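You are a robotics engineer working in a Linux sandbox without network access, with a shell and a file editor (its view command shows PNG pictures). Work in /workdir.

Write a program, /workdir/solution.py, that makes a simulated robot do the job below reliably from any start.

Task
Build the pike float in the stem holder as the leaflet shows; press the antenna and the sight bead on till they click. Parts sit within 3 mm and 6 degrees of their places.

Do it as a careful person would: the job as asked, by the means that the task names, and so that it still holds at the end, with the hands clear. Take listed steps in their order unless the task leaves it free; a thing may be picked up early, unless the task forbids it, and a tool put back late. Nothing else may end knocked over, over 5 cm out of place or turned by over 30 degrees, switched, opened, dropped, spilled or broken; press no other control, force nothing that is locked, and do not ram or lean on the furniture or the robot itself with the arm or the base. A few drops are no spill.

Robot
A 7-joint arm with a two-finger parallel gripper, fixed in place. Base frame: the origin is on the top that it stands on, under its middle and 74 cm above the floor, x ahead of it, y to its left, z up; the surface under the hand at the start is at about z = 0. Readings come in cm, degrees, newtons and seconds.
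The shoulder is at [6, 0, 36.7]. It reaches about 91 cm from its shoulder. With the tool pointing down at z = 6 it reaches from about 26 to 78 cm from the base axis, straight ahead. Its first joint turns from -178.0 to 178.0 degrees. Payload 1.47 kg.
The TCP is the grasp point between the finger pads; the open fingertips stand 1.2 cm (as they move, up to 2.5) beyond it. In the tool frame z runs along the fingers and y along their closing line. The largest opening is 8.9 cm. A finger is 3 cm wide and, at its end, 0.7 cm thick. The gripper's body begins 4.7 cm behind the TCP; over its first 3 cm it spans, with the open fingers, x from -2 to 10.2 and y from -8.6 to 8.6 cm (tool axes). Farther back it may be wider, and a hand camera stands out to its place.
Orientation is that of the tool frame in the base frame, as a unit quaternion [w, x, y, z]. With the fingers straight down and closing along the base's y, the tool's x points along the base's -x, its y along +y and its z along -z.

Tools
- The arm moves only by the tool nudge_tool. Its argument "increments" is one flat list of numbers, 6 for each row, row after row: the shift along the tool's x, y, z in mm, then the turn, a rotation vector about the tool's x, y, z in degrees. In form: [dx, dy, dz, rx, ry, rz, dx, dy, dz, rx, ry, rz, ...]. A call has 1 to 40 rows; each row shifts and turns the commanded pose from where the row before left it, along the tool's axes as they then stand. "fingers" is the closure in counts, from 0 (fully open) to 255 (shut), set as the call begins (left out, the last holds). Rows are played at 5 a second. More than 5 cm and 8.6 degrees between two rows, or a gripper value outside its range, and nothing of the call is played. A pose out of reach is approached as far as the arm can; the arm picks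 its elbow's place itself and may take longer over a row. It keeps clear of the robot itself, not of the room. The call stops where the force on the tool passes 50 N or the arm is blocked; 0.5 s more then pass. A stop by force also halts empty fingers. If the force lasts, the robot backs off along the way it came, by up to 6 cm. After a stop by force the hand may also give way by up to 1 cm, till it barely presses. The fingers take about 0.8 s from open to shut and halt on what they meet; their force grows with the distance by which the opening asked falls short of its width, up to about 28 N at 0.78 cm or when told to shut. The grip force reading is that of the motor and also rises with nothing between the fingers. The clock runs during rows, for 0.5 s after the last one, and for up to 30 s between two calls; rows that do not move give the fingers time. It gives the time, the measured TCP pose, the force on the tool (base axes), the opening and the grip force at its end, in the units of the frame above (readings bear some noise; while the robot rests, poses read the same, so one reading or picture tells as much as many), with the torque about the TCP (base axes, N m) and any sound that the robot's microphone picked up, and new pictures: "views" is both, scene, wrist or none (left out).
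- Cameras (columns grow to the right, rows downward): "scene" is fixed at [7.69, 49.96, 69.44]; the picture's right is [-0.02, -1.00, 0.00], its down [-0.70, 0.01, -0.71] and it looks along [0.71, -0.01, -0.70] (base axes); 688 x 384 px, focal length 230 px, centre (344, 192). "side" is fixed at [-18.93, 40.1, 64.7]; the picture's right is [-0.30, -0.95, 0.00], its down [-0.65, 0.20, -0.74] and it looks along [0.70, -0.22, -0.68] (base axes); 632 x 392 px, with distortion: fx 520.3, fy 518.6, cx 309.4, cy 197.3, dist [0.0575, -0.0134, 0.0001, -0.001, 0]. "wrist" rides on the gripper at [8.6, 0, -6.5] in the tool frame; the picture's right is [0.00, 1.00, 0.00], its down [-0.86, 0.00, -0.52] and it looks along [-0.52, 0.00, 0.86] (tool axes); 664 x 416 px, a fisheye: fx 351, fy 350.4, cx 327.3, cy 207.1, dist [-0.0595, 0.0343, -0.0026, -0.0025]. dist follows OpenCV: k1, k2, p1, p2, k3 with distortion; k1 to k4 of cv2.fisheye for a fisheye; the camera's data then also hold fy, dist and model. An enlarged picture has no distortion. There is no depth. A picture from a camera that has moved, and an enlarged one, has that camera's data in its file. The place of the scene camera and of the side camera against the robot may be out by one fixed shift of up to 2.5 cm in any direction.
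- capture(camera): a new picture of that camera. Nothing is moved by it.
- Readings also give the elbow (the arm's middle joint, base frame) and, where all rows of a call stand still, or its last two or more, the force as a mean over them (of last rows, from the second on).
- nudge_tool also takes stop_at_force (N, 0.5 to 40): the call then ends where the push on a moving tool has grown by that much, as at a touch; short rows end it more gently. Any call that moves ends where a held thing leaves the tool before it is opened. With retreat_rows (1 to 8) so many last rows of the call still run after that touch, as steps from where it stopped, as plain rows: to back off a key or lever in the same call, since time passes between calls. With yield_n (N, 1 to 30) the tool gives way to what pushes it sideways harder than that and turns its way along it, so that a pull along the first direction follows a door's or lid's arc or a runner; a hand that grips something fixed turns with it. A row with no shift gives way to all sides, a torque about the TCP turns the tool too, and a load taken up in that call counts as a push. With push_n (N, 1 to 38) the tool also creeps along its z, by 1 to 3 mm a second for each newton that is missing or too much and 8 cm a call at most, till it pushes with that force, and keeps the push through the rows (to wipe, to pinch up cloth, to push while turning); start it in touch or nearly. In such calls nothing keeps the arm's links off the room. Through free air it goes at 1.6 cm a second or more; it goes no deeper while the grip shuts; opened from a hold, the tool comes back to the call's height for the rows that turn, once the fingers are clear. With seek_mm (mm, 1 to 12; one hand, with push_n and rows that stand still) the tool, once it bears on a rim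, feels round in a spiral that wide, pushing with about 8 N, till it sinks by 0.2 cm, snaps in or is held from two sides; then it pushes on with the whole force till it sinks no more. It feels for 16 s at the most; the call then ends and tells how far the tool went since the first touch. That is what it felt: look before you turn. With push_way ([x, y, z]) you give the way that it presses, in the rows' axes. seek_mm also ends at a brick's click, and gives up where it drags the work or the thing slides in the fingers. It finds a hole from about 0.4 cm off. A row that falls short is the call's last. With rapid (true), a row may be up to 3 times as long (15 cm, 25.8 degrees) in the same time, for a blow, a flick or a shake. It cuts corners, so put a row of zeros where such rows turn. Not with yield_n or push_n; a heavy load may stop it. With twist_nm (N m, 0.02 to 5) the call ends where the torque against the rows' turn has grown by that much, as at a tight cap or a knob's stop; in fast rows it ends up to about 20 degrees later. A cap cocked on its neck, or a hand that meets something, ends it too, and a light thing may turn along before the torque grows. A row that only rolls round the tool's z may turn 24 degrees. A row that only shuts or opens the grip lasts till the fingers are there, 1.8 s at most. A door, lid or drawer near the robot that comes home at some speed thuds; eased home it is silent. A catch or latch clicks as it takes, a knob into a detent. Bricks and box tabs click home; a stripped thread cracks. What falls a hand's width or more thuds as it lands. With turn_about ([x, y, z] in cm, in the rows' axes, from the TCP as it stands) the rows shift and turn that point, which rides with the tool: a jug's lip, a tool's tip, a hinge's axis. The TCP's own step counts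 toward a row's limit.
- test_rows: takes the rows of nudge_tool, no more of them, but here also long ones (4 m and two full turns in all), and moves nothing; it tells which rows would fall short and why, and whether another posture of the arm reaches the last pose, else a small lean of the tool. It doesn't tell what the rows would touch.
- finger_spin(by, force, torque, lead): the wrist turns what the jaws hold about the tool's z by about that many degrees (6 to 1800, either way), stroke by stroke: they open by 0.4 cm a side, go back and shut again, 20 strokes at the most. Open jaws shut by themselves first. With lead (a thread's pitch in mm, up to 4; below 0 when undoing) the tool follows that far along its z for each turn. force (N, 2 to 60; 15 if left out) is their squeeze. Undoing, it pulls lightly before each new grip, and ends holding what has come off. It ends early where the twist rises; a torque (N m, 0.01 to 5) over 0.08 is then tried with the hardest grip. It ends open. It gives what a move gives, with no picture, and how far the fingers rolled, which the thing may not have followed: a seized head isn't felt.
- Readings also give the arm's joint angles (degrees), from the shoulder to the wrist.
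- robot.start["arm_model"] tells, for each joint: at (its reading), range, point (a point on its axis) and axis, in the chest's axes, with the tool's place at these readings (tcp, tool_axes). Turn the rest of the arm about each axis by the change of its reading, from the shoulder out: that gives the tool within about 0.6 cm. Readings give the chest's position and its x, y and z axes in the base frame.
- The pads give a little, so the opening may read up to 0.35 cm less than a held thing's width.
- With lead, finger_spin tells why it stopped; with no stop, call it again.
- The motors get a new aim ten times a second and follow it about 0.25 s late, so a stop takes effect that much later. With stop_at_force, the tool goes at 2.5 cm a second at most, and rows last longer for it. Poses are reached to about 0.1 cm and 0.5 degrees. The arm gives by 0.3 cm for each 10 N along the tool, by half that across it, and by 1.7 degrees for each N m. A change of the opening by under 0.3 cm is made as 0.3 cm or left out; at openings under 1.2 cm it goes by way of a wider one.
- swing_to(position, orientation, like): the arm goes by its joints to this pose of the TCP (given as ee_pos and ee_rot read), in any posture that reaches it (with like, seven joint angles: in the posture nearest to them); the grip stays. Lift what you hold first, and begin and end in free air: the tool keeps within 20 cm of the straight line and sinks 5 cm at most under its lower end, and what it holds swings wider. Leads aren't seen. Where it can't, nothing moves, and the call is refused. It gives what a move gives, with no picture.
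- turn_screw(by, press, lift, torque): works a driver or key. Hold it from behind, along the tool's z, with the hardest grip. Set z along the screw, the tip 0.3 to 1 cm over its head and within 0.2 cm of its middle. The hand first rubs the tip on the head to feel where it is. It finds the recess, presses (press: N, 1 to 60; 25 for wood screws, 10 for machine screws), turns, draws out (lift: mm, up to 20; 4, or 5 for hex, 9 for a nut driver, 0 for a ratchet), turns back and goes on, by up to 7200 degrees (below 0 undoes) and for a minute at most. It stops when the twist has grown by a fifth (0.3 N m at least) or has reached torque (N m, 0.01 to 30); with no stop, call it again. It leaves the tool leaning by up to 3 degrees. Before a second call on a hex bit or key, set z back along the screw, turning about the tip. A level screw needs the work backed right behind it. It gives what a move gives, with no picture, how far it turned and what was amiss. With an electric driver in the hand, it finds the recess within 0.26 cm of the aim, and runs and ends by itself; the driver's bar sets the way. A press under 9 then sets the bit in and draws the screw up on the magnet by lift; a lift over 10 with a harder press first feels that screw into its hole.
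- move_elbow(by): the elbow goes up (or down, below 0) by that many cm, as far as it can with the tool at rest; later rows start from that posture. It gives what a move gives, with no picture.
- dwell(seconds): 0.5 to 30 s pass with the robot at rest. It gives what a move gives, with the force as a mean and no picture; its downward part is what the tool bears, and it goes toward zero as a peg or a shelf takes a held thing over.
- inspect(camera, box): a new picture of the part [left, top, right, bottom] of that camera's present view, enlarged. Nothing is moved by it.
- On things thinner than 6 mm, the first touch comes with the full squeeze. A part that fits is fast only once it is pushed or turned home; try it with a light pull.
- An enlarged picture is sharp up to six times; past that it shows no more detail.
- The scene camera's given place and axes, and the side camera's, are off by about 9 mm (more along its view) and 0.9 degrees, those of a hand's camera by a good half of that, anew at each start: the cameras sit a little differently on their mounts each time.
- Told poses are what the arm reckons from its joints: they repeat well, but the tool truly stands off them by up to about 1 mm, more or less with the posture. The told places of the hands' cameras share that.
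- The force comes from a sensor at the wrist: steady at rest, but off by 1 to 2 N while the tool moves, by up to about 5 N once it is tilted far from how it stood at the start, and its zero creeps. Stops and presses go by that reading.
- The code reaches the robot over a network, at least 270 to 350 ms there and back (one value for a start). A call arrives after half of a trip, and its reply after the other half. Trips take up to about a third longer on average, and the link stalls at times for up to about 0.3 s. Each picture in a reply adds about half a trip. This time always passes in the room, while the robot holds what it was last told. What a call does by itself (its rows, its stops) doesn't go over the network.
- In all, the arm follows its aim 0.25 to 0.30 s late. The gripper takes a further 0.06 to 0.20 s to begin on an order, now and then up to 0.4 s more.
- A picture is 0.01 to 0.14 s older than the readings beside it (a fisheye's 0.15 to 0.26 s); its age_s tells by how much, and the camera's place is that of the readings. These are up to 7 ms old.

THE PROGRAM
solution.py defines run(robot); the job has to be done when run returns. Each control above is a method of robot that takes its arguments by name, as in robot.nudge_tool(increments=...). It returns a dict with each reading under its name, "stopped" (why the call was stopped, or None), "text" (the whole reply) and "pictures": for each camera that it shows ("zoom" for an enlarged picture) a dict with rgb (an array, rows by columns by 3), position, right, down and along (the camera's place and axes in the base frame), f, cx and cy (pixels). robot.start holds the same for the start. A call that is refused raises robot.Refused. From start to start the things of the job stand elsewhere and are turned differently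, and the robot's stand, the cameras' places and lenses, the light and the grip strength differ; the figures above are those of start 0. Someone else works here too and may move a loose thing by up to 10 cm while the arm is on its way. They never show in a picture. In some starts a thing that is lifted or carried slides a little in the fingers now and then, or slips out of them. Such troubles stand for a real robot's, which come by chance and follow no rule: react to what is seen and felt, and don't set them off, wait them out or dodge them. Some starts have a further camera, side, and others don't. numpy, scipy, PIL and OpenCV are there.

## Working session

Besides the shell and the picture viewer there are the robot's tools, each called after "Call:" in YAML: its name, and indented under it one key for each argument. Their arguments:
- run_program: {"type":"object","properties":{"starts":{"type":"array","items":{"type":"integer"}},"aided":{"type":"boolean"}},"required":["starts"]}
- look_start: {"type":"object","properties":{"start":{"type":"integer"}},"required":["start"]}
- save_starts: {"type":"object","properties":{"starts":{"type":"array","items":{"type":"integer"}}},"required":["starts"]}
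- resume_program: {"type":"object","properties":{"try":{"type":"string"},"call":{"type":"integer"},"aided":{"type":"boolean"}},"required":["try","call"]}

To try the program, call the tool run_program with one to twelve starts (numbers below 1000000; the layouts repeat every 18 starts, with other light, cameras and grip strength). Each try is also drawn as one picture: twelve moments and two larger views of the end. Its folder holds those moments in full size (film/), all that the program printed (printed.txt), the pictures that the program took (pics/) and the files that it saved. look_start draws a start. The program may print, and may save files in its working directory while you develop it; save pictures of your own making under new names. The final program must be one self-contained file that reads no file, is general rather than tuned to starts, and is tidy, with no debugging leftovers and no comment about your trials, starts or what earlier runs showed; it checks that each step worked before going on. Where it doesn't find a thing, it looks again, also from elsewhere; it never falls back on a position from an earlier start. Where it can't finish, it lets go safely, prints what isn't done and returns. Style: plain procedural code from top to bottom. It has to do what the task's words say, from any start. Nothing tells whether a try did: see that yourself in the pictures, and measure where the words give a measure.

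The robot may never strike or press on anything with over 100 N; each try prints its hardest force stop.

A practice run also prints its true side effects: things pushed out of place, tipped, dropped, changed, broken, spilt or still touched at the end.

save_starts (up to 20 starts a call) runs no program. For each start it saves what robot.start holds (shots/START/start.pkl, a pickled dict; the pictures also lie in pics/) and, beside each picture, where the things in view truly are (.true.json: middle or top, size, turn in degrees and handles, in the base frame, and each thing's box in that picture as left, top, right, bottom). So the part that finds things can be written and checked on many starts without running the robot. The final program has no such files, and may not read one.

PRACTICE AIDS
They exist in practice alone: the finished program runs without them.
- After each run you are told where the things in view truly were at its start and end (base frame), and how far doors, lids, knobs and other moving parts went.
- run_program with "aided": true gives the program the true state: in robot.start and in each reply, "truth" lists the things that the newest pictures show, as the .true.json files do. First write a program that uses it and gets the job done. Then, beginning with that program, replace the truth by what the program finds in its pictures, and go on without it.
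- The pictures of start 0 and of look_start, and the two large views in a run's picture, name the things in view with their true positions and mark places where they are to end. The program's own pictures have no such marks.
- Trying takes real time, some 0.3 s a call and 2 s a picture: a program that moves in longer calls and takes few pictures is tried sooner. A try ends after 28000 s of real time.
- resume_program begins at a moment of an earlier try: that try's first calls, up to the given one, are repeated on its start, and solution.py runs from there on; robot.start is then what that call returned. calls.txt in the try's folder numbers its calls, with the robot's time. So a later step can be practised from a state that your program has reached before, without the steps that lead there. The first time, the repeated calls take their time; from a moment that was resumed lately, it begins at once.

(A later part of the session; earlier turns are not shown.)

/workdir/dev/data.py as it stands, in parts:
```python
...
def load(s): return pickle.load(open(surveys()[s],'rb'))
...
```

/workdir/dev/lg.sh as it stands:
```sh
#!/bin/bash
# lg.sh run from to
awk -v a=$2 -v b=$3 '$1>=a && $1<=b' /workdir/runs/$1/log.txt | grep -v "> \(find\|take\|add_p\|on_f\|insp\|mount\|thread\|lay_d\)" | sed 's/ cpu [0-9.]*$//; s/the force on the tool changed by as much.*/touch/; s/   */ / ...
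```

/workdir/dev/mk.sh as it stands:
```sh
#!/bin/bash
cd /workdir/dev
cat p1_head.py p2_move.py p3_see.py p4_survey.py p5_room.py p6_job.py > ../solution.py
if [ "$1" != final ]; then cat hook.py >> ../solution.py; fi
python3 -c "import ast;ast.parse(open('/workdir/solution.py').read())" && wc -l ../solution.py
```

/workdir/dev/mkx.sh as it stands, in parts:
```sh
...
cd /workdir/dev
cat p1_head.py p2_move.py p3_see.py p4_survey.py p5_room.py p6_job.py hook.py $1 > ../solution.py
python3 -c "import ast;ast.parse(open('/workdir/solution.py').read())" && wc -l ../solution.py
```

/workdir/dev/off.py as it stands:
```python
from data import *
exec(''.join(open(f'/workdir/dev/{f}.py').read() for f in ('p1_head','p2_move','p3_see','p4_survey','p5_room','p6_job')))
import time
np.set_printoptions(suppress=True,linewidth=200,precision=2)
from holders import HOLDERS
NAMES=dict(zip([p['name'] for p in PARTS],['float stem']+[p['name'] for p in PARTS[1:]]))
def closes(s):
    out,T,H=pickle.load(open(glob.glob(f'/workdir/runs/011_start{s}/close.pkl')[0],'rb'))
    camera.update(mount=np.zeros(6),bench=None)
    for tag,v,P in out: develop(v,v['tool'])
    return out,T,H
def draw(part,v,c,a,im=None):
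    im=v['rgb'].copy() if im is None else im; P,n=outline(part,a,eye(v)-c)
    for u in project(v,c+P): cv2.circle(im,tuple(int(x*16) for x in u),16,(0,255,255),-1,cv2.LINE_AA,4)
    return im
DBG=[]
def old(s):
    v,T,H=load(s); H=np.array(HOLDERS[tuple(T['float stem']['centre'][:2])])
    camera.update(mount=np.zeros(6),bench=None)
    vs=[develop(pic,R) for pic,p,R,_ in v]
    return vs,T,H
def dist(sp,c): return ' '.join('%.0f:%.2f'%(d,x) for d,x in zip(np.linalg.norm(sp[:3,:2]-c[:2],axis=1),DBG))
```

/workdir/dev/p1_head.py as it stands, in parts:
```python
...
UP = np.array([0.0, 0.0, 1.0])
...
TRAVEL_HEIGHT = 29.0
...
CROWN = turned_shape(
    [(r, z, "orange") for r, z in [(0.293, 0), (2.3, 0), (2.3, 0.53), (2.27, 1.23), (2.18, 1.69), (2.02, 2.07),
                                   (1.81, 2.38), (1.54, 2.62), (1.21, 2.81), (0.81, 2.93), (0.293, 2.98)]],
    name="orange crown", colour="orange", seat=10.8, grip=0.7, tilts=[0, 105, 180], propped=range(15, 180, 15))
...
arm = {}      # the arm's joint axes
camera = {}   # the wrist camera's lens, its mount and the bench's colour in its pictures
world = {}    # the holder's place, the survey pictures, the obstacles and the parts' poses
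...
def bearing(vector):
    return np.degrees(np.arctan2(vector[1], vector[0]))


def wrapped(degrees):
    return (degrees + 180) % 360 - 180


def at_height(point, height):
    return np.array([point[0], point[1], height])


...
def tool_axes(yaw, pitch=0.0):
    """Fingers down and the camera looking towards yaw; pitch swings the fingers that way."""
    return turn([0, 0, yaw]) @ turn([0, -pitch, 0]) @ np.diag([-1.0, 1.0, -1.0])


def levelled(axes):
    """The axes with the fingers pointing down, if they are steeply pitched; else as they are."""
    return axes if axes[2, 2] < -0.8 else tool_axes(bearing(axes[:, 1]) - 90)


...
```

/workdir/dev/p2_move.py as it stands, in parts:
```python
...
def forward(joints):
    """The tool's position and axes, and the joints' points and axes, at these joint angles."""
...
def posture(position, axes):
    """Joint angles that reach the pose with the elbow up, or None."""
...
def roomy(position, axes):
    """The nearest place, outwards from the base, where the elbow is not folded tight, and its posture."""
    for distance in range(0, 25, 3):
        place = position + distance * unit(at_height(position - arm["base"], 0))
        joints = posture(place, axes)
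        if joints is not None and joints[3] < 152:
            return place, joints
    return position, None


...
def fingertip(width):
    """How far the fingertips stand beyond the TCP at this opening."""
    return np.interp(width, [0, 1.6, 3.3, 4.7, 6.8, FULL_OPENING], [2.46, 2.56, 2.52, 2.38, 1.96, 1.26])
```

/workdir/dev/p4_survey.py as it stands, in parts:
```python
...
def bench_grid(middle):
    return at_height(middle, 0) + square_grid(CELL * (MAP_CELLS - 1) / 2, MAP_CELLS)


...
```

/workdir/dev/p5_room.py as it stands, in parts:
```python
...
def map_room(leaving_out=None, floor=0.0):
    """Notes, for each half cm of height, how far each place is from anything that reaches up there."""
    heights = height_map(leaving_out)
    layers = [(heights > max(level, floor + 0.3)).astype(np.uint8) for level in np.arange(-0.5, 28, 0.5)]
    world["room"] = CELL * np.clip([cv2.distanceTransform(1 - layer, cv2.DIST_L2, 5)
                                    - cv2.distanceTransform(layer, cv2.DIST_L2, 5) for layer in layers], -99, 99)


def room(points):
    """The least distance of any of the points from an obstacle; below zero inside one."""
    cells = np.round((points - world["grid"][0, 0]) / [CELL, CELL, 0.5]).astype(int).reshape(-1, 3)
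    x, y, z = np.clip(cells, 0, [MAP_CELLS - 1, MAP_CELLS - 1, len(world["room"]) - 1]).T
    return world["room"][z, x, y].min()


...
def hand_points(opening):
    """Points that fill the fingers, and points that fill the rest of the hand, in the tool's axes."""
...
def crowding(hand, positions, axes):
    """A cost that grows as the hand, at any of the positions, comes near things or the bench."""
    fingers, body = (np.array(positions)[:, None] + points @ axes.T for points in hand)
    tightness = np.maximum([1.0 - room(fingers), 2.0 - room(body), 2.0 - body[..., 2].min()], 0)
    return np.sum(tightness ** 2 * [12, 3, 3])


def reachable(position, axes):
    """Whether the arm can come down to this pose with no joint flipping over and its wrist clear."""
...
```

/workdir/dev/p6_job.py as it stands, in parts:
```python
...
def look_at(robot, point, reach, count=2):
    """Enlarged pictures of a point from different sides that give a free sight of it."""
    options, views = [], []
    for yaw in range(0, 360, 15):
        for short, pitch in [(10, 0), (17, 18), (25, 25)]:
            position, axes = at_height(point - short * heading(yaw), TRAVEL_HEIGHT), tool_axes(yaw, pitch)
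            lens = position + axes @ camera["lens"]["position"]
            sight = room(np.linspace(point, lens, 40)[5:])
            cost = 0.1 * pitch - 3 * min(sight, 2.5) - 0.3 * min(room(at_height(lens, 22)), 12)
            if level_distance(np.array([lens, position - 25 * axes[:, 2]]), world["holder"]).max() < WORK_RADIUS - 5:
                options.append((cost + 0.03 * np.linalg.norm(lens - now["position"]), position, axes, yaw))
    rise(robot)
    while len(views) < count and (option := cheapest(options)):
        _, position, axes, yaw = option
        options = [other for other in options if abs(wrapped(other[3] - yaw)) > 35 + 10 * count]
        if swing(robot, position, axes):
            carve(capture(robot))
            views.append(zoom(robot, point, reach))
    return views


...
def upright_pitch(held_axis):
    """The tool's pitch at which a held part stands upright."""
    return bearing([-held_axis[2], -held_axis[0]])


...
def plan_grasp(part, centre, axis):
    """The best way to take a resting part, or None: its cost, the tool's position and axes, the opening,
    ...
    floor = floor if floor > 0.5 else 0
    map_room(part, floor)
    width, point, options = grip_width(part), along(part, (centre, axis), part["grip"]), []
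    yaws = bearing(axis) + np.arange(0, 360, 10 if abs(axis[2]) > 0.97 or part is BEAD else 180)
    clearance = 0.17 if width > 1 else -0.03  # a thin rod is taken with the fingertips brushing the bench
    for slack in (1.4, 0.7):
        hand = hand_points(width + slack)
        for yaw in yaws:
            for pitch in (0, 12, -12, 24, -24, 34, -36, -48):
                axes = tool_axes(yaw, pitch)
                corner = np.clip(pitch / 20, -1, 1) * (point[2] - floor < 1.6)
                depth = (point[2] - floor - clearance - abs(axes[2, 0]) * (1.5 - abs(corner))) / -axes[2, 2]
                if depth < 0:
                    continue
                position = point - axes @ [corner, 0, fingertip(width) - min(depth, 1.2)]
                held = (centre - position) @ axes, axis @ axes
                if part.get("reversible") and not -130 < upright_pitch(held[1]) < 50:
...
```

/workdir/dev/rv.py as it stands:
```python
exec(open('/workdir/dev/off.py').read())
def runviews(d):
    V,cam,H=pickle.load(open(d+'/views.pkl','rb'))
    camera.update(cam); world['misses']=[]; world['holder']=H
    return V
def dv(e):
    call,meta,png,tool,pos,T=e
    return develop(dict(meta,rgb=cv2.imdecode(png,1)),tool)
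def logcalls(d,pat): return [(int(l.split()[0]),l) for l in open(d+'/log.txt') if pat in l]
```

View /workdir/runs/026_start45/film.png

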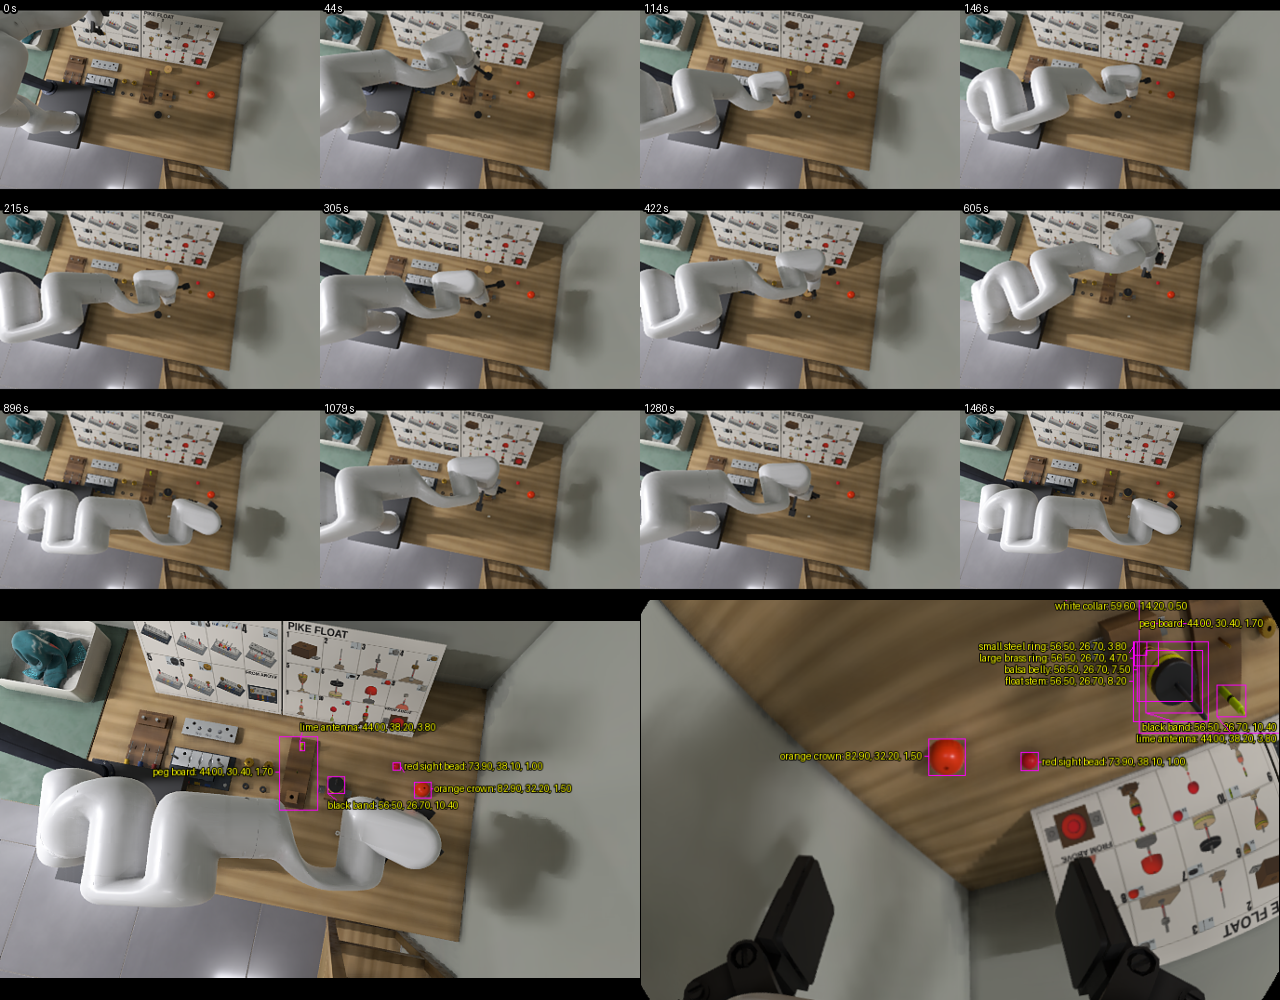

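```bash
cd /workdir; for r in 013 014 015 016; do echo $r; grep -E "plan_grasp|< take|< mount" runs/${r}_start9/log.txt 2>/dev/null | grep -E "crown|82\.9|83\." | head -3 | cut -c1-200; tail -2 runs/${r}_start9/printed.txt | cut -c1-150; done; ls runs/026_start45/*.pkl; cat > dev/t50.py <<'E'
exec(open('rv.py').read())
w,c,a=pickle.load(open(sorted(glob.glob('/workdir/runs/026_start45/state_5*.pkl'))[0],'rb'))
world.update(w,grid=bench_grid(w['holder']),failures=[]); camera.update(c); arm.update(a)
print(arm['limits'].T, arm['base'], arm['points'])
C=np.array([83.1,32.2,1.5]); map_room(CROWN,0)
b=bearing(C-arm['base'])
for yaw,pitch in [(b+180,-24),(b+180,-36),(b+180,-42),(b+180,-48),(b+180,-54),(b+180,-60),(b,24),(b,34),(b,40)]:
    axes=tool_axes(yaw,pitch)
    point=C-[0,0,.8]
    corner = np.clip(pitch / 20, -1, 1)
    depth = (point[2] - .17 - abs(axes[2, 0]) * (1.5 - abs(corner))) / -axes[2, 2]
    position = point - axes @ [corner, 0, fingertip(4.6) - min(depth, 1.2)]
    above = at_height(position - 7 * axes[:, 2], TRAVEL_HEIGHT)
    ps=[posture(p,axes) for p in (position, at_height(position,TRAVEL_HEIGHT),above)]+[roomy(above,levelled(axes))[1]]
    print(round(yaw),pitch,'depth %.2f'%depth,position,[None if p is None else np.round(p[[1,3,5]]) for p in ps], None if ps[0] is None else forward(ps[0])[2][5], crowding(hand_points(6),[position],axes))
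E
cd dev; python3 t50.py
```

```text
013
 257  532.5   < plan_grasp orange crown (3.88, [82.2  31.72  2.88], R(yaw -140 pitch -48.0), 5.99, ([-0.41 -0.    1.67], [ 0.74 -0.   -0.67]), False) TRUE [82.9, 32.2, 1.5] tilt 0 cpu 2.6
 268  565.7   < take  ([-0.44 -0.    1.63], [ 0.74 -0.   -0.67]) TRUE [82.9, 32.2, 5.4] tilt 0 cpu 0.4
Not put on: lime antenna, red sight bead
built 7 calls 403 clock 826.2 cpu 61
014
clicked False
built None calls 10 clock 825.4 cpu 1
015
clicked True
built None calls 20 clock 820.0 cpu 1
016
clicked True
built None calls 22 clock 824.3 cpu 0
runs/026_start45/state_0_0037.pkl
runs/026_start45/state_1_0082.pkl
runs/026_start45/state_2_0128.pkl
runs/026_start45/state_3_0166.pkl
runs/026_start45/state_4_0205.pkl
runs/026_start45/state_5_0242.pkl
runs/026_start45/views.pkl
[[-175. -116. -175.   -3. -175.  -95. -175.]
 [ 175.  118.  175.  181.  175.  178.  175.]] [ 6.   -0.01  0.  ] [[ 6.   -0.01 36.7 ]
 [ 6.   -0.01 36.7 ]
 [ 7.03  2.33 65.89]
 [ 8.65  7.3  65.44]
 [19.34 40.14 59.07]
 [19.34 40.14 59.07]
 [21.68 47.4  49.39]]
203 -24 depth 0.36 [83.18 32.23  2.96] [None, None, array([68., 26., 62.]), array([68., 26., 62.])] None 0.0
203 -36 depth 0.29 [82.71 32.04  2.99] [None, array([58., 51., 35.]), array([45., 73., 26.]), array([45., 73., 26.])] None 0.0
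203 -42 depth 0.26 [82.47 31.94  2.95] [array([89., 41.,  8.]), array([53., 63., 22.]), array([42., 83., 14.]), None] [62.02 23.38 16.21] 0.0
203 -48 depth 0.24 [82.24 31.84  2.88] [array([88., 47., -3.]), array([51., 71., 10.]), array([40., 90.,  2.]), None] [60.62 22.8  13.75] 15.1875
203 -54 depth 0.21 [82.02 31.75  2.79] [array([ 90.,  48., -12.]), array([50., 77., -1.]), array([39., 96., -9.]), None] [59.47 22.32 11.15] 31.6723873757216
203 -60 depth 0.19 [81.81 31.66  2.66] [array([ 94.,  46., -20.]), array([ 51.,  80., -11.]), array([ 40., 100., -20.]), None] [58.58 21.95  8.43] 53.1708918638941
23 24 depth 0.36 [83.18 32.23  2.96] [None, None, None, None] None 0.0
23 34 depth 0.30 [82.79 32.07  2.99] [None, None, None, None] None 2.5887910871563973
23 40 depth 0.27 [82.55 31.97  2.97] [None, None, None, None] None 13.477535418675346
```

```bash
cd /workdir/dev; python3 - <<'E'
s=open('p2_move.py').read()
s=s.replace('''    """The nearest place, outwards from the base, where the elbow is not folded tight, and its posture."""
    for distance in range(0, 25, 3):''','''    """The nearest place, in line with the base, that the arm reaches without folding tight, and its posture."""
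    for distance in sorted(range(-15, 25, 3), key=abs):''')
open('p2_move.py','w').write(s)
s=open('p6_job.py').read()
s=s.replace('for pitch in (0, 12, -12, 24, -24, 34, -36, -48):','for pitch in (0, 12, -12, 24, -24, 34, -36, -42, -48):')
open('p6_job.py','w').write(s)
E
cat >> t50.py <<'E'
for C in ([83.1,32.2,1.5],[84.5,32.7,1.5],[86,33,1.5]):
    t=time.process_time(); p=plan_grasp(CROWN,np.array(C),UP); print(p and (p[0],p[1],bearing(p[2][:,1])-90,upright_pitch(p[4][1]),forward(posture(p[1],p[2]))[2][5], posture(p[1],p[2])),time.process_time()-t)
E
python3 t50.py | tail -3; ./lg.sh 026_start25 422 442 170 | cut -c1-200; ./lg.sh 026_start25 130 146 150 | grep -v " - "; ./lg.sh 026_start35 130 144 150 | grep -v " - "
```

```text
(np.float64(3.3946526674748254), array([82.59, 31.77,  2.95]), np.float64(-140.0), np.float64(-42.0), array([63.4 , 23.24, 18.  ]), array([ 22.05,  91.78,   0.  ,  31.91,  37.83,  19.63, -49.72])) 14.547948712
None 33.274339792999996
None 36.223187464999995
 422 900.7 < match lime antenna ([57.16 34.43 0.54], [ 0.94 0.34 -0.02], 0.91) TRUE [57.2, 34.4, 0.6] tilt 90
 422 900.7 < find ([57.16 34.43 0.63], [ 0.94 0.34 -0.02]) TRUE [57.2, 34.4, 0.6] tilt 90
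 422 900.7 < plan_grasp lime antenna (6.34, [57.8 34.66 2.96], R(yaw -160 pitch 12.0), 2.60, ([-0.19 0. 2.42], [ 0.98 -0. -0.19]), False) TRUE [57.2, 34.4, 0.6] tilt 90
 423 904.3 - nudge [50.22, 27.52, 29.04] F [0.2, -0.8, 0.6] op 2.65 
 424 908.4 - swing [59.16, 35.12, 28.99] F [0.4, -1.0, 0.7] op 2.65 
 425 917.2 - nudge [59.11, 35.14, 9.87] F [0.3, -0.9, 0.7] op 2.65 
 426 917.2 < match lime antenna ([57.19 34.5 0.63], [ 0.94 0.34 -0.02], 0.86) TRUE [57.2, 34.4, 0.6] tilt 90
 427 921.4 - nudge [58.08, 34.73, 4.0] F [0.4, -0.8, 0.8] op 2.65 
 428 922.5 - nudge [57.97, 34.81, 3.94] F [0.3, -0.8, 0.7] op 2.65 
 429 923.6 - nudge [57.98, 34.8, 3.95] F [0.3, -0.7, 0.8] op 2.65 
 430 924.7 - nudge [58.12, 34.86, 3.94] F [0.2, -0.8, 0.7] op 2.65 
 431 925.9 - nudge [58.1, 34.75, 3.94] F [0.3, -0.8, 0.7] op 2.65 
 432 927.0 - nudge [57.97, 34.82, 3.92] F [0.3, -0.8, 0.8] op 2.65 
 433 929.3 - nudge [57.82, 34.74, 3.0] F [0.5, -0.7, 0.7] op 2.65 
 434 930.8 - nudge [57.84, 34.76, 3.04] F [0.7, -0.8, 1.1] op 1.21 
 435 930.8 < match lime antenna ([57. 34.45 0.63], [ 0.94 0.34 -0.02], 0.66) TRUE [57.1, 34.5, 0.7] tilt 88
 436 933.9 - nudge [57.85, 34.83, 6.98] F [0.3, -0.8, 0.6] op 1.21 
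 436 933.9 < take ([-0.37 0. 2.54], [ 0.98 -0. -0.19]) TRUE [57.2, 34.5, 4.6] tilt 88
 436 933.9 inhand err [ 0.16 0.1 -0.06] tilt 88 est 91
 436 933.9 < plan_mount lime antenna R(yaw -87 pitch -78.9) TRUE [57.2, 34.5, 4.6] tilt 88
 437 937.3 - nudge [57.81, 34.82, 28.98] F [0.2, -0.8, 0.7] op 1.21 
 438 940.1 - swing [51.14, 18.63, 28.96] F [0.3, -0.8, 0.8] op 0.0 STOP the held thing left the tool; the commanded pose is now the measured one ['heard: thud']
 439 942.3 - nudge [52.32, 21.44, 28.9] F [0.4, -1.0, 0.7] op 0.0 
 439 942.3 < mount False TRUE [58.4, 17.8, 0.6] tilt 90
 440 943.8 - nudge [52.32, 21.42, 28.9] F [0.3, -0.9, 0.6] op 1.21 
 441 946.1 - nudge [52.33, 21.44, 31.99] F [0.3, -0.7, 0.6] op 1.21 
 442 947.9 - nudge [52.33, 21.42, 31.94] F [0.3, -0.7, 0.6] op 8.87 
 442 947.9 > survey_again lime antenna 2
 133 281.3 < match large brass ring ([63.86 21.19 0.47], [0. 0. 1.], 0.95) TRUE [63.9, 21.1, 0.5] tilt 0
 141 293.8 < match large brass ring ([63.85 21.47 0.47], [0. 0. 1.], 0.00) TRUE [56.2, 21.2, 0.5] tilt 0
 145 301.7 < take None TRUE [56.2, 21.2, 0.5] tilt 0
 145 301.7 > survey_again large brass ring 1
 133 298.7 < match large brass ring ([43.57 41.37 0.53], [ 0. -0. 1.], 0.99) TRUE [43.5, 41.4, 0.5] tilt 0
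 139 309.2 < match large brass ring ([43.67 41.08 0.53], [ 0. -0. 1.], 0.00) TRUE [37.9, 43.2, 0.5] tilt 0
 143 317.6 < take None TRUE [37.9, 43.2, 0.5] tilt 0
 143 317.6 > survey_again large brass ring 1
```

```bash
cd /workdir/runs; python3 - <<'E'
import glob,re
for f in sorted(glob.glob('*/log.txt')):
    L=open(f).read().split('\n'); part=None
    for i,l in enumerate(L):
        m=re.search(r'> (take|mount|lay_down)\s+([a-z ]+?) \(',l)
        if m: part=(m[1],m[2])
        if 'left the tool' in l:
            t=next((re.search(r'TRUE.*?tilt \d+',x)[0] for x in L[i:i+30] if 'TRUE' in x and '<' in x),'')
            prev=next(x for x in L[i-1::-1] if ' - ' in x)
            print(f[:-8],part,re.search(r'- (\w+) (\[.*?\])',prev)[2],'->',re.search(r'- (\w+) (\[.*?\])',l).groups(),t)
E
```

```text
013_start14 ('mount', 'white collar') [62.98, 12.43, 28.95] -> ('swing', '[46.34, 21.69, 29.02]') TRUE [54.8, 17.4, 0.8] tilt 136
019_start2 ('take', 'orange crown') [44.33, 9.38, 2.53] -> ('nudge', '[44.27, 9.41, 6.08]') TRUE [44.3, 9.4, 1.5] tilt 0
019_start2 ('mount', 'white collar') [48.26, 42.51, 6.66] -> ('nudge', '[48.34, 42.58, 29.09]') TRUE [45.1, 40.8, 0.5] tilt 180
019_start2 ('mount', 'lime antenna') [39.33, 37.4, 28.95] -> ('swing', '[48.81, 25.91, 28.94]') TRUE [47.1, 31.3, 0.6] tilt 90
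019_start2 ('mount', 'red sight bead') [75.43, 22.34, 29.03] -> ('swing', '[57.75, 22.8, 30.96]') TRUE [39.4, 15.5, 0.9] tilt 142
019_start2 ('lay_down', 'red sight bead') [51.88, 26.62, 29.03] -> ('swing', '[56.54, 12.77, 28.93]') TRUE [48.8, 13.2, 1.0] tilt 0
022_start0 ('mount', 'stem') [39.18, 25.48, 14.41] -> ('nudge', '[39.28, 25.46, 14.4]') TRUE [32.0, 35.0, 1.1] tilt 96
022_start5 ('lay_down', 'stem') [-5.01, -52.13, 28.94] -> ('swing', '[1.34, -56.19, 28.76]') TRUE [1.6, -57.6, 0.5] tilt 92
022_start5 ('take', 'stem') [3.3, -50.2, 2.97] -> ('nudge', '[3.34, -50.31, 3.23]') TRUE [0.4, -52.2, 0.5] tilt 92
022_start7 ('mount', 'small steel ring') [46.21, 21.71, 28.99] -> ('nudge', '[46.13, 21.75, 26.85]') TRUE [46.0, 21.7, 0.5] tilt 0
022_start7 ('lay_down', 'red sight bead') [58.47, 4.07, 29.09] -> ('nudge', '[58.42, 4.09, 28.86]') TRUE [59.5, 16.1, 1.0] tilt 107
023_start15 ('mount', 'black band') [57.13, 21.79, 29.02] -> ('swing', '[42.76, 22.81, 30.08]') TRUE [43.1, 23.2, 0.5] tilt 0
023_start5 ('mount', 'black band') [38.12, -63.74, 28.84] -> ('swing', '[28.23, -54.4, 31.51]') TRUE [28.1, -55.4, 0.5] tilt 0
024_start5 ('lay_down', 'stem') [2.72, -47.58, 29.08] -> ('nudge', '[2.75, -47.72, 7.22]') TRUE [2.9, -52.4, 0.5] tilt 92
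025_start6 ('take', 'large brass ring') [64.51, 18.88, 2.72] -> ('nudge', '[64.46, 18.89, 4.88]') TRUE [64.4, 18.9, 0.5] tilt 180
026_start25 ('mount', 'lime antenna') [33.42, 33.1, 29.03] -> ('swing', '[41.18, 27.16, 29.08]') TRUE [57.2, 34.4, 0.6] tilt 90
026_start25 ('mount', 'lime antenna') [57.81, 34.82, 28.98] -> ('swing', '[51.14, 18.63, 28.96]') TRUE [58.4, 17.8, 0.6] tilt 90
```

```bash
cd /workdir/dev; python3 - <<'E'
exec(open('t50.py').read().split("C=np.array")[0].replace("print(arm['limits'].T, arm['base'], arm['points'])",""))
map_room(CROWN,0)
for C in ([83.1,32.2,1.5],[84.5,32.7,1.5],[86,33,1.5]):
  C=np.array(C); b=bearing(C-arm['base'])
  for pitch in (-42,-48,-54):
    row=[]
    for dy in (-30,-20,-10,0,10,20,30):
        axes=tool_axes(b+180+dy,pitch); point=C-[0,0,.8]
        position = point - axes @ [-1, 0, fingertip(4.6) - .25]
        p=posture(position,axes)
        if p is None: row.append('   --      '); continue
        w=forward(p)[2][5]
        row.append('%s q%2.0f r%4.1f c%3.0f'%('Y' if reachable(position,axes) else 'n',p[3],room(w-6.5*UP),crowding(hand_points(6),[position],axes)))
    print(C[0],pitch,' | '.join(row))
E
```

```text
83.1 -42    --       | Y q29 r 6.2 c  0 | n q38 r 4.7 c  0 | n q41 r 4.0 c  0 | n q38 r 3.8 c  0 | Y q29 r 8.0 c  0 |    --      
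83.1 -48    --       | Y q36 r 6.5 c 15 | Y q39 r 6.3 c  9 | n q47 r 3.1 c 15 | n q39 r 2.3 c  0 | Y q36 r 6.8 c  0 |    --      
83.1 -54 n q31 r 4.8 c 24 | Y q37 r 6.5 c 25 | Y q35 r 7.5 c 17 | n q48 r 2.9 c 32 | n q35 r 2.3 c  1 | Y q37 r 6.5 c  0 | Y q31 r 9.9 c  0
84.5 -42    --       |    --       |    --       |    --       |    --       |    --       |    --      
84.5 -48    --       |    --       |    --       | n q26 r 4.0 c  3 |    --       |    --       |    --      
84.5 -54    --       |    --       |    --       | n q31 r 3.3 c 15 |    --       |    --       |    --      
86.0 -42    --       |    --       |    --       |    --       |    --       |    --       |    --      
86.0 -48    --       |    --       |    --       |    --       |    --       |    --       |    --      
86.0 -54    --       |    --       |    --       |    --       |    --       |    --       |    --      
```

```bash
cd /workdir/dev; sed -i 's/for pitch in (0, 12, -12, 24, -24, 34, -36, -42, -48):/for pitch in (0, 12, -12, 24, -24, 34, -36, -42, -48, -54):/' p6_job.py; grep -n "for pitch in" p6_job.py; grep -n "sorted(range(-15" p2_move.py; ./mk.sh
```

```text
78:            for pitch in (0, 12, -12, 24, -24, 34, -36, -42, -48, -54):
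51:    for distance in sorted(range(-15, 25, 3), key=abs):
1340 ../solution.py
```

Call:
run_program:
  starts: [63,45,39,31]
  aided: true

```text
start 63: the program ran to its end; ended at 1068 s after 483 calls; force stops 0; side effects: none; picture: runs/027_start63/film.png
truly, at the start (base frame, cm): float stem middle [44.0, 22.2, 8.6], turned 0.0 degrees; small steel ring middle [59.4, 20.4, 0.5], turned -27.0 degrees; large brass ring middle [70.0, 31.5, 0.5], turned 71.0 degrees; balsa belly middle [54.0, 42.2, 2.4], turned 169.0 degrees; black band middle [53.1, 14.0, 0.5], turned 58.0 degrees; orange crown middle [82.9, 32.2, 1.5], turned 175.0 degrees; white collar middle [59.6, 14.2, 0.5], turned -24.0 degrees; lime antenna middle [44.0, 38.2, 3.8], turned 0.0 degrees; red sight bead middle [73.9, 38.1, 1.0], turned -11.0 degrees; steel spacer middle [34.5, 23.2, 0.5], turned 0.0 degrees; steel spacer middle [29.0, 23.2, 0.5], turned 0.0 degrees; peg board middle [44.0, 30.4, 1.7], turned 0.0 degrees; thumb nut middle [34.8, 30.7, 0.8], turned 0.0 degrees
truly, at the end (base frame, cm): float stem middle [56.5, 26.7, 8.2], turned 12.0 degrees; small steel ring middle [56.5, 26.6, 3.7], turned 118.0 degrees; large brass ring middle [56.5, 26.7, 4.6], turned 60.0 degrees; balsa belly middle [56.5, 26.7, 7.5], turned -115.0 degrees; black band middle [56.5, 26.6, 10.3], turned 65.0 degrees; orange crown middle [56.5, 26.6, 12.3], turned 147.0 degrees; white collar middle [56.5, 26.6, 14.3], turned -10.0 degrees; lime antenna middle [56.5, 26.7, 17.7], turned 14.0 degrees; red sight bead middle [56.5, 26.7, 20.7], turned 23.0 degrees; peg board middle [44.0, 30.4, 1.7], turned 0.0 degrees; thumb nut middle [34.8, 30.7, 0.8], turned 0.0 degrees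; steel spacer middle [34.5, 23.2, 0.5], turned 0.0 degrees; thumb nut middle [28.5, 30.7, 0.8], turned 0.0 degrees; steel spacer middle [29.0, 23.2, 0.5], turned 0.0 degrees; pike float leaflet middle [56.5, 58.0, 13.3], turned 0.0 degrees; mould top middle [14.0, 38.7, 0.8], turned 0.0 degrees
392 find failed red sight bead
built 9 calls 483 clock 1066.2 cpu 88

start 45: the program ran to its end; ended at 1132 s after 527 calls; force stops 0; side effects: none; picture: runs/027_start45/film.png
truly, at the start (base frame, cm): float stem middle [44.0, 22.2, 8.6], turned 0.0 degrees; small steel ring middle [59.4, 20.4, 0.5], turned -27.0 degrees; large brass ring middle [70.0, 31.5, 0.5], turned 71.0 degrees; balsa belly middle [54.0, 42.2, 2.4], turned 169.0 degrees; black band middle [53.1, 14.0, 0.5], turned 58.0 degrees; orange crown middle [82.9, 32.2, 1.5], turned 175.0 degrees; white collar middle [59.6, 14.2, 0.5], turned -24.0 degrees; lime antenna middle [44.0, 38.2, 3.8], turned 0.0 degrees; red sight bead middle [73.9, 38.1, 1.0], turned -11.0 degrees; sinker mould leaflet middle [14.0, 58.1, 13.3], turned 0.0 degrees; mould top middle [14.0, 38.7, 0.8], turned 0.0 degrees; thumb nut middle [28.5, 30.7, 0.8], turned 0.0 degrees; thumb nut middle [34.8, 30.7, 0.8], turned 0.0 degrees; steel spacer middle [29.0, 23.2, 0.5], turned 0.0 degrees; steel spacer middle [34.5, 23.2, 0.5], turned 0.0 degrees; peg board middle [44.0, 30.4, 1.7], turned 0.0 degrees
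truly, at the end (base frame, cm): float stem middle [56.5, 26.7, 8.2], turned -6.0 degrees; small steel ring middle [56.5, 26.7, 3.7], turned 22.0 degrees; large brass ring middle [56.5, 26.6, 4.6], turned 82.0 degrees; balsa belly middle [56.5, 26.7, 7.5], turned -115.0 degrees; black band middle [56.5, 26.7, 10.3], turned 68.0 degrees; orange crown middle [56.5, 26.7, 12.3], turned 147.0 degrees; white collar middle [56.5, 26.6, 14.3], turned -8.0 degrees; lime antenna middle [56.5, 26.7, 17.7], turned -51.0 degrees; red sight bead middle [56.5, 26.7, 20.7], turned 19.0 degrees; peg board middle [44.0, 30.4, 1.7], turned 0.0 degrees; steel spacer middle [34.5, 23.2, 0.5], turned 0.0 degrees; thumb nut middle [34.8, 30.7, 0.8], turned 0.0 degrees; steel spacer middle [29.0, 23.2, 0.5], turned 0.0 degrees; thumb nut middle [28.5, 30.7, 0.8], turned 0.0 degrees
144 take failed large brass ring
445 find failed red sight bead
built 9 calls 527 clock 1130.8 cpu 104

start 39: the program ran to its end; ended at 1400 s after 656 calls; force stops 0; side effects: none; picture: runs/027_start39/film.png
truly, at the start (base frame, cm): float stem middle [44.3, 18.3, 8.6], turned -2.0 degrees; small steel ring middle [65.1, 16.4, 0.5], turned -115.0 degrees; large brass ring middle [73.2, 24.3, 0.5], turned -53.0 degrees; balsa belly middle [38.0, 16.8, 2.4], turned 108.0 degrees; black band middle [74.9, 31.3, 0.5], turned 112.0 degrees; orange crown middle [58.0, 8.6, 1.5], turned 153.0 degrees; white collar middle [62.7, 36.5, 0.5], turned -33.0 degrees; lime antenna middle [44.8, 34.3, 3.8], turned -2.0 degrees; red sight bead middle [56.8, 35.7, 1.0], turned -66.0 degrees; steel spacer middle [32.3, 9.5, 0.5], turned -29.0 degrees; steel spacer middle [29.0, 18.2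, 0.5], turned 0.0 degrees; thumb nut middle [34.8, 25.7, 0.8], turned 0.0 degrees; peg board middle [44.6, 26.6, 1.7], turned -2.0 degrees; thumb nut middle [28.5, 25.7, 0.8], turned 0.0 degrees
truly, at the end (base frame, cm): float stem middle [56.5, 21.7, 8.2], turned -10.0 degrees; small steel ring middle [56.5, 21.8, 3.7], turned -108.0 degrees; large brass ring middle [56.6, 21.8, 4.6], turned 58.0 degrees; balsa belly middle [56.6, 21.8, 7.5], turned 61.0 degrees; black band middle [56.6, 21.8, 10.3], turned 131.0 degrees; orange crown middle [56.6, 21.7, 12.3], turned 166.0 degrees; white collar middle [56.6, 21.7, 14.3], turned -7.0 degrees; lime antenna middle [56.5, 21.7, 17.7], turned 5.0 degrees; red sight bead middle [56.5, 21.7, 20.7], turned -70.0 degrees; peg board middle [44.6, 26.6, 1.7], turned -2.0 degrees; pike float leaflet middle [56.6, 52.9, 13.3], turned 0.0 degrees; thumb nut middle [34.8, 25.7, 0.8], turned 0.0 degrees
147 take failed large brass ring
185 mount failed large brass ring
309 take failed balsa belly
built 9 calls 656 clock 1398.6 cpu 145

start 31: the program ran to its end; ended at 1026 s after 560 calls; force stops 0; side effects: none; picture: runs/027_start31/film.png
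truly, at the start (base frame, cm): float stem middle [10.4, -33.2, 8.6], turned -95.0 degrees; small steel ring middle [28.3, -69.6, 0.5], turned 17.0 degrees; large brass ring middle [14.2, -55.1, 0.5], turned -98.0 degrees; balsa belly middle [19.5, -67.5, 2.4], turned -148.0 degrees; black band middle [10.5, -69.6, 0.5], turned -105.0 degrees; orange crown middle [7.7, -51.8, 1.5], turned -174.0 degrees; white collar middle [14.5, -61.4, 0.5], turned -149.0 degrees; lime antenna middle [26.3, -34.6, 3.8], turned -95.0 degrees; red sight bead middle [26.4, -24.8, 1.0], turned 150.0 degrees; steel spacer middle [13.2, -24.5, 0.5], turned -90.0 degrees; peg board middle [18.6, -33.9, 1.7], turned -95.0 degrees; steel spacer middle [13.2, -19.0, 0.5], turned -90.0 degrees; thumb nut middle [20.7, -24.8, 0.8], turned -90.0 degrees; blue-lidded stock jar middle [-45.0, -65.7, 37.1], turned 90.0 degrees
truly, at the end (base frame, cm): float stem middle [16.7, -46.5, 8.2], turned -98.0 degrees; small steel ring middle [16.7, -46.5, 3.7], turned -17.0 degrees; large brass ring middle [16.7, -46.5, 4.6], turned -148.0 degrees; balsa belly middle [16.6, -46.5, 7.5], turned -150.0 degrees; black band middle [16.6, -46.5, 10.3], turned -101.0 degrees; orange crown middle [16.7, -46.5, 12.3], turned -125.0 degrees; white collar middle [16.6, -46.5, 14.3], turned -147.0 degrees; lime antenna middle [16.7, -46.5, 17.7], turned -119.0 degrees; red sight bead middle [16.7, -46.5, 20.7], turned 125.0 degrees; peg board middle [18.6, -33.9, 1.7], turned -95.0 degrees; steel spacer middle [13.2, -24.5, 0.5], turned -90.0 degrees; thumb nut middle [20.7, -24.8, 0.8], turned -90.0 degrees; steel spacer middle [13.2, -19.0, 0.5], turned -90.0 degrees; thumb nut middle [20.7, -18.5, 0.8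], turned -90.0 degrees
built 9 calls 560 clock 1024.7 cpu 63
```

```bash
cd /workdir/dev; grep -E "spots red sight" ../runs/027_start63/log.txt ../runs/027_start45/log.txt | cut -c1-260; ./lg.sh 027_start63 380 393 170; echo; ./lg.sh 027_start39 178 186 200 | grep -vE "match|inhand"; echo; ./lg.sh 027_start39 296 309 190
```

```text
../runs/027_start63/log.txt:  37   63.8       spots red sight bead ([73.75 37.75]) ([74.06 38.05  1.01], [0. 0. 1.]) TRUE [73.9, 38.1, 1.0] tilt 0
../runs/027_start63/log.txt: 408  912.3       spots red sight bead ([73.75 38.  ]) ([74.04 38.    1.01], [-0. -0.  1.]) TRUE [73.9, 38.1, 1.0] tilt 0
../runs/027_start45/log.txt:  37   60.9       spots red sight bead ([73.77 38.05]) ([74.04 38.16  1.01], [0. 0. 1.]) TRUE [73.9, 38.1, 1.0] tilt 0
../runs/027_start45/log.txt: 160  338.3       spots red sight bead ([73.52 38.05]) ([73.98 38.07  1.01], [-0. -0.  1.]) TRUE [73.9, 38.1, 1.0] tilt 0
../runs/027_start45/log.txt: 461 1000.2       spots red sight bead ([73.52 38.05]) ([74.   38.1   1.01], [-0. -0.  1.]) TRUE [73.9, 38.1, 1.0] tilt 0
 380 863.5 - nudge [56.6, 26.64, 22.19] F [-1.3, -0.1, 2.6] op 1.68 
 381 865.6 - nudge [56.56, 26.6, 25.05] F [-1.7, 0.0, -0.5] op 1.68 
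 382 866.7 - nudge [56.5, 26.62, 28.96] F [-1.5, 0.5, -0.4] op 1.68 
 383 868.6 - nudge [56.52, 26.65, 29.0] F [-1.6, 0.1, -0.2] op 8.88 
 384 872.5 - swing [46.94, 29.2, 29.07] F [-1.4, 0.0, -0.1] op 8.88 
 387 880.4 - swing [49.56, 19.56, 29.0] F [-1.5, 0.0, -0.2] op 8.88 
 389 880.4 < match lime antenna ([56.56 26.64 17.77], [-0.01 -0. 1. ], 0.91) TRUE [56.5, 26.7, 17.7] tilt 0
 389 880.4 < on_float ([56.56 26.64 17.77], [-0.01 -0. 1. ]) TRUE [56.5, 26.7, 17.7] tilt 0
 389 880.4 < press_home True TRUE [56.5, 26.7, 17.7] tilt 0
 389 880.4 < add_part True TRUE [56.5, 26.7, 17.7] tilt 0
 390 884.5 - swing [66.7, 30.66, 28.96] F [-1.8, -0.1, -0.6] op 8.88 
 392 884.5 < find None TRUE [73.9, 38.1, 1.0] tilt 0
 392 884.5 > survey_again red sight bead 1
 393 888.6 - swing [42.75, 27.14, 31.05] F [-1.2, 0.1, 0.0] op 8.88 

 178 384.5 - nudge [67.88, 23.86, 3.76] F [-0.3, 0.2, 0.3] op 3.57 
 179 386.8 - nudge [67.87, 23.85, 2.71] F [-0.2, 0.5, 0.6] op 3.57 
 180 388.2 - nudge [67.86, 23.85, 2.72] F [-0.2, 0.5, 0.7] op 2.04 
 182 391.3 - nudge [67.87, 23.8, 6.75] F [-0.3, 0.4, 0.3] op 2.04 
 182 391.3 < take ([0.06 0. 2.25], [ 0. -0. -1.]) TRUE [67.9, 23.9, 4.5] tilt 0
 182 391.3 < plan_mount large brass ring R(yaw -157 pitch -0.0) TRUE [67.9, 23.9, 4.5] tilt 0
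 183 394.0 - nudge [67.79, 23.81, 29.08] F [-0.3, 0.4, 0.5] op 0.0 STOP stopped in row 6: the held thing left the tool; the commanded pose is now the measured one ['heard: thud']
 184 396.0 - swing [55.24, 16.77, 29.05] F [-0.3, 0.5, 0.4] op 0.0 
 185 399.5 - nudge [55.3, 16.8, 22.91] F [0.0, 0.8, 0.5] op 0.0 
 185 399.5 < mount False TRUE [67.8, 23.7, 1.0] tilt 90
 186 400.9 - nudge [55.31, 16.8, 22.91] F [0.0, 0.6, 0.4] op 1.2 

 296 646.1 - nudge [50.48, 35.15, 29.01] F [-0.5, 0.5, 0.8] op 6.0 
 297 649.7 - swing [40.6, 17.68, 29.01] F [-0.4, 0.5, 0.5] op 6.0 
 298 658.5 - nudge [40.6, 17.75, 9.29] F [-0.2, 0.5, 0.8] op 6.0 
 299 658.5 < match balsa belly ([37.96 16.78 2.4 ], [-0. 0. -1.], 0.40) TRUE [38.0, 16.8, 2.4] tilt 180
 300 662.5 - nudge [38.28, 16.94, 3.85] F [-0.7, 0.6, 0.8] op 6.0 
 301 663.5 - nudge [38.29, 16.91, 3.85] F [-0.7, 0.5, 0.7] op 6.0 
 302 665.8 - nudge [37.97, 16.79, 3.0] F [-0.9, 0.4, 0.6] op 6.0 
 303 667.9 - nudge [37.98, 16.79, 3.01] F [-1.7, 0.1, 3.7] op 4.53 
 304 667.9 < match balsa belly ([37.8 16.66 2.4 ], [-0. 0. -1.], 0.22) TRUE [38.0, 16.8, 2.4] tilt 180
 305 670.8 - nudge [37.94, 16.77, 6.49] F [-0.2, -0.4, 3.7] op 2.76 STOP stopped in row 8: the held thing left the tool; the commanded pose is now the measured one 
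 306 673.1 - nudge [38.39, 16.9, 7.11] F [-0.6, 0.6, 0.9] op 3.99 
 307 675.2 - nudge [39.04, 17.17, 9.21] F [-0.7, 0.6, 0.8] op 3.99 
 308 677.0 - nudge [38.99, 17.1, 28.97] F [-0.6, 0.8, 0.4] op 3.99 
 309 678.7 - nudge [39.03, 17.17, 28.99] F [-0.3, 0.5, 0.8] op 8.88 
 309 678.7 < take None TRUE [37.1, 16.5, 2.4] tilt 180
 309 678.7 > survey_again balsa belly 1
```

```bash
cd /workdir/dev; python3 - <<'E'
s=open('p6_job.py').read()
old='''        options = [other for other in options if abs(wrapped(other[3] - yaw)) > 35 + 10 * count]
'''
new='''        apart = [abs(wrapped(other[3] - yaw)) for other in options]
        options = [(cost + 20 * (angle < 40 + 10 * count), *rest) for (cost, *rest), angle in zip(options, apart) if angle > 35]
'''
assert old in s
s=s.replace(old,new)
open('p6_job.py','w').write(s)
E
./mk.sh
cat > res.py <<'E'
import sys,glob,re
for d in sorted(glob.glob('/workdir/runs/%s_*'%sys.argv[1])):
    L=open(d+'/log.txt').read().split('\n')
    st=[l for l in L if 'STOP' in l and 'touch' not in l and 'left the tool' not in l]
    print(d[14:],'slips',sum('left the tool' in l for l in L),'refused',sum('REFUSED' in l for l in L),'other stops',[l.split()[0]+' '+l.split('STOP')[1][:60] for l in st][:4])
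E
python3 res.py 026; python3 res.py 027
```

```text
1341 ../solution.py
026_start20 slips 0 refused 0 other stops ['69  stopped in row 14: the force on the tool changed by as much', '232  stopped in row 37: the force on the tool changed by as much', '274  stopped in row 32: the force on the tool changed by as much', '315  stopped in row 12: the force on the tool changed by as much']
026_start25 slips 2 refused 0 other stops ['70  stopped in row 15: the force on the tool changed by as much', '285  stopped in row 38: the force on the tool changed by as much', '323  stopped in row 31: the force on the tool changed by as much', '369  stopped in row 12: the force on the tool changed by as much']
026_start34 slips 0 refused 0 other stops ['74  stopped in row 15: the force on the tool changed by as much', '236  stopped in row 38: the force on the tool changed by as much', '277  stopped in row 31: the force on the tool changed by as much', '316  stopped in row 12: the force on the tool changed by as much']
026_start35 slips 0 refused 0 other stops ['72  stopped in row 15: the force on the tool changed by as much', '275  stopped in row 39: the force on the tool changed by as much', '316  stopped in row 32: the force on the tool changed by as much', '353  stopped in row 13: the force on the tool changed by as much']
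026_start45 slips 0 refused 0 other stops ['72  stopped in row 14: the force on the tool changed by as much', '232  stopped in row 38: the force on the tool changed by as much']
026_start50 slips 0 refused 0 other stops ['71  stopped in row 15: the force on the tool changed by as much', '274  stopped in row 38: the force on the tool changed by as much', '316  stopped in row 32: the force on the tool changed by as much', '362  stopped in row 12: the force on the tool changed by as much']
027_start31 slips 0 refused 0 other stops ['73  stopped in row 6: the force on the tool changed by as much ', '80  stopped in row 8: the force on the tool changed by as much ', '87  stopped in row 6: the force on the tool changed by as much ', '90  stopped in row 8: the force on the tool changed by as much ']
027_start39 slips 2 refused 0 other stops ['70  stopped in row 15: the force on the tool changed by as much', '355  stopped in row 12: the force on the tool changed by as much', '432  stopped in row 39: the force on the tool changed by as much', '474  stopped in row 32: the force on the tool changed by as much']
027_start45 slips 0 refused 0 other stops ['70  stopped in row 15: the force on the tool changed by as much', '281  stopped in row 38: the force on the tool changed by as much', '326  stopped in row 32: the force on the tool changed by as much', '371  stopped in row 12: the force on the tool changed by as much']
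027_start63 slips 0 refused 0 other stops ['69  stopped in row 15: the force on the tool changed by as much', '232  stopped in row 38: the force on the tool changed by as much', '277  stopped in row 33: the force on the tool changed by as much', '316  stopped in row 12: the force on the tool changed by as much']
```

Call:
run_program:
  starts: [108,109,110,111,112,113,114,116,117,118,119,120]
  aided: true

```text
start 108: the simulator could not run this start; take another

start 109: the simulator could not run this start; take another

start 110: the simulator could not run this start; take another

start 111: the simulator could not run this start; take another

start 112: the simulator could not run this start; take another

start 113: the simulator could not run this start; take another

start 114: the simulator could not run this start; take another

start 116: the program ran to its end; ended at 1871 s after 762 calls; force stops 0; side effects: none; picture: runs/028_start116/film.png
truly, at the start (base frame, cm): float stem middle [22.9, 24.0, 8.6], turned -4.0 degrees; small steel ring middle [32.8, 36.2, 0.5], turned 132.0 degrees; large brass ring middle [43.3, 18.7, 0.5], turned -99.0 degrees; balsa belly middle [57.7, 19.7, 2.4], turned 68.0 degrees; black band middle [53.0, 29.4, 0.5], turned -70.0 degrees; orange crown middle [41.9, 40.5, 1.5], turned 130.0 degrees; white collar middle [45.7, 14.5, 0.5], turned -121.0 degrees; lime antenna middle [24.1, 39.9, 3.8], turned -4.0 degrees; red sight bead middle [28.0, 16.3, 1.0], turned 171.0 degrees; stock red and navy float middle [57.3, -32.6, 30.2], turned 158.0 degrees; blue-lidded stock jar middle [55.7, -35.0, 37.1], turned 180.0 degrees
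truly, at the end (base frame, cm): float stem middle [36.5, 26.6, 8.2], turned -19.0 degrees; small steel ring middle [36.5, 26.7, 3.8], turned 99.0 degrees; large brass ring middle [36.6, 26.6, 4.7], turned -73.0 degrees; balsa belly middle [36.5, 26.7, 7.5], turned -118.0 degrees; black band middle [36.5, 26.7, 10.4], turned -63.0 degrees; orange crown middle [29.3, 39.6, 1.8], turned 86.0 degrees; white collar middle [45.7, 14.5, 0.5], turned -121.0 degrees; lime antenna middle [23.9, 39.9, 3.8], turned -4.0 degrees; red sight bead middle [28.0, 16.3, 1.0], turned 171.0 degrees; pike float leaflet middle [37.6, 58.2, 13.3], turned 1.0 degrees; peg board middle [23.4, 32.2, 1.7], turned -4.0 degrees; thumb nut middle [14.8, 30.7, 0.8], turned 0.0 degrees; steel spacer middle [14.5, 23.2, 0.5], turned 0.0 degrees; thumb nut middle [8.5, 30.7, 0.8], turned 0.0 degrees; steel spacer middle [9.0, 23.2, 0.5], turned 0.0 degrees
220 take failed balsa belly
347 mount failed orange crown
Not put on: orange crown, white collar, lime antenna, red sight bead
built 5 calls 762 clock 1871.1 cpu 259

start 117: the simulator could not run this start; take another

start 118: the simulator could not run this start; take another

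start 119: the simulator could not run this start; take another

start 120: the simulator could not run this start; take another
```

```bash
df -h /workdir /tmp | cat; du -sh /workdir/runs /workdir/dev; free -g | head -2; ls -d /workdir/runs/028*; ps aux --sort=-%mem | head -4 | cut -c1-160
```

```text
Filesystem      Size  Used Avail Use% Mounted on
/dev/vda        252G   13G   70G  15% /
/dev/vda        252G   13G   70G  15% /
11G	/workdir/runs
53M	/workdir/dev
               total        used        free      shared  buff/cache   available
Mem:               3           0           3           0           0           3
/workdir/runs/028_start108
/workdir/runs/028_start109
/workdir/runs/028_start110
/workdir/runs/028_start111
/workdir/runs/028_start112
/workdir/runs/028_start113
/workdir/runs/028_start114
/workdir/runs/028_start116
/workdir/runs/028_start117
/workdir/runs/028_start118
/workdir/runs/028_start119
/workdir/runs/028_start120
USER       PID %CPU %MEM    VSZ   RSS TTY      STAT START   TIME COMMAND
root         1  0.3  0.3  66280 14168 ?        S<Ll Jan01   2:23 /process_api --firecracker-init --addr 0.0.0.0:2024 --max-ws-buffer-size 32768 --block-local-co
agent    11812  0.0  0.1   7112  4236 ?        R    03:07   0:00 ps aux --sort=-%mem
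```

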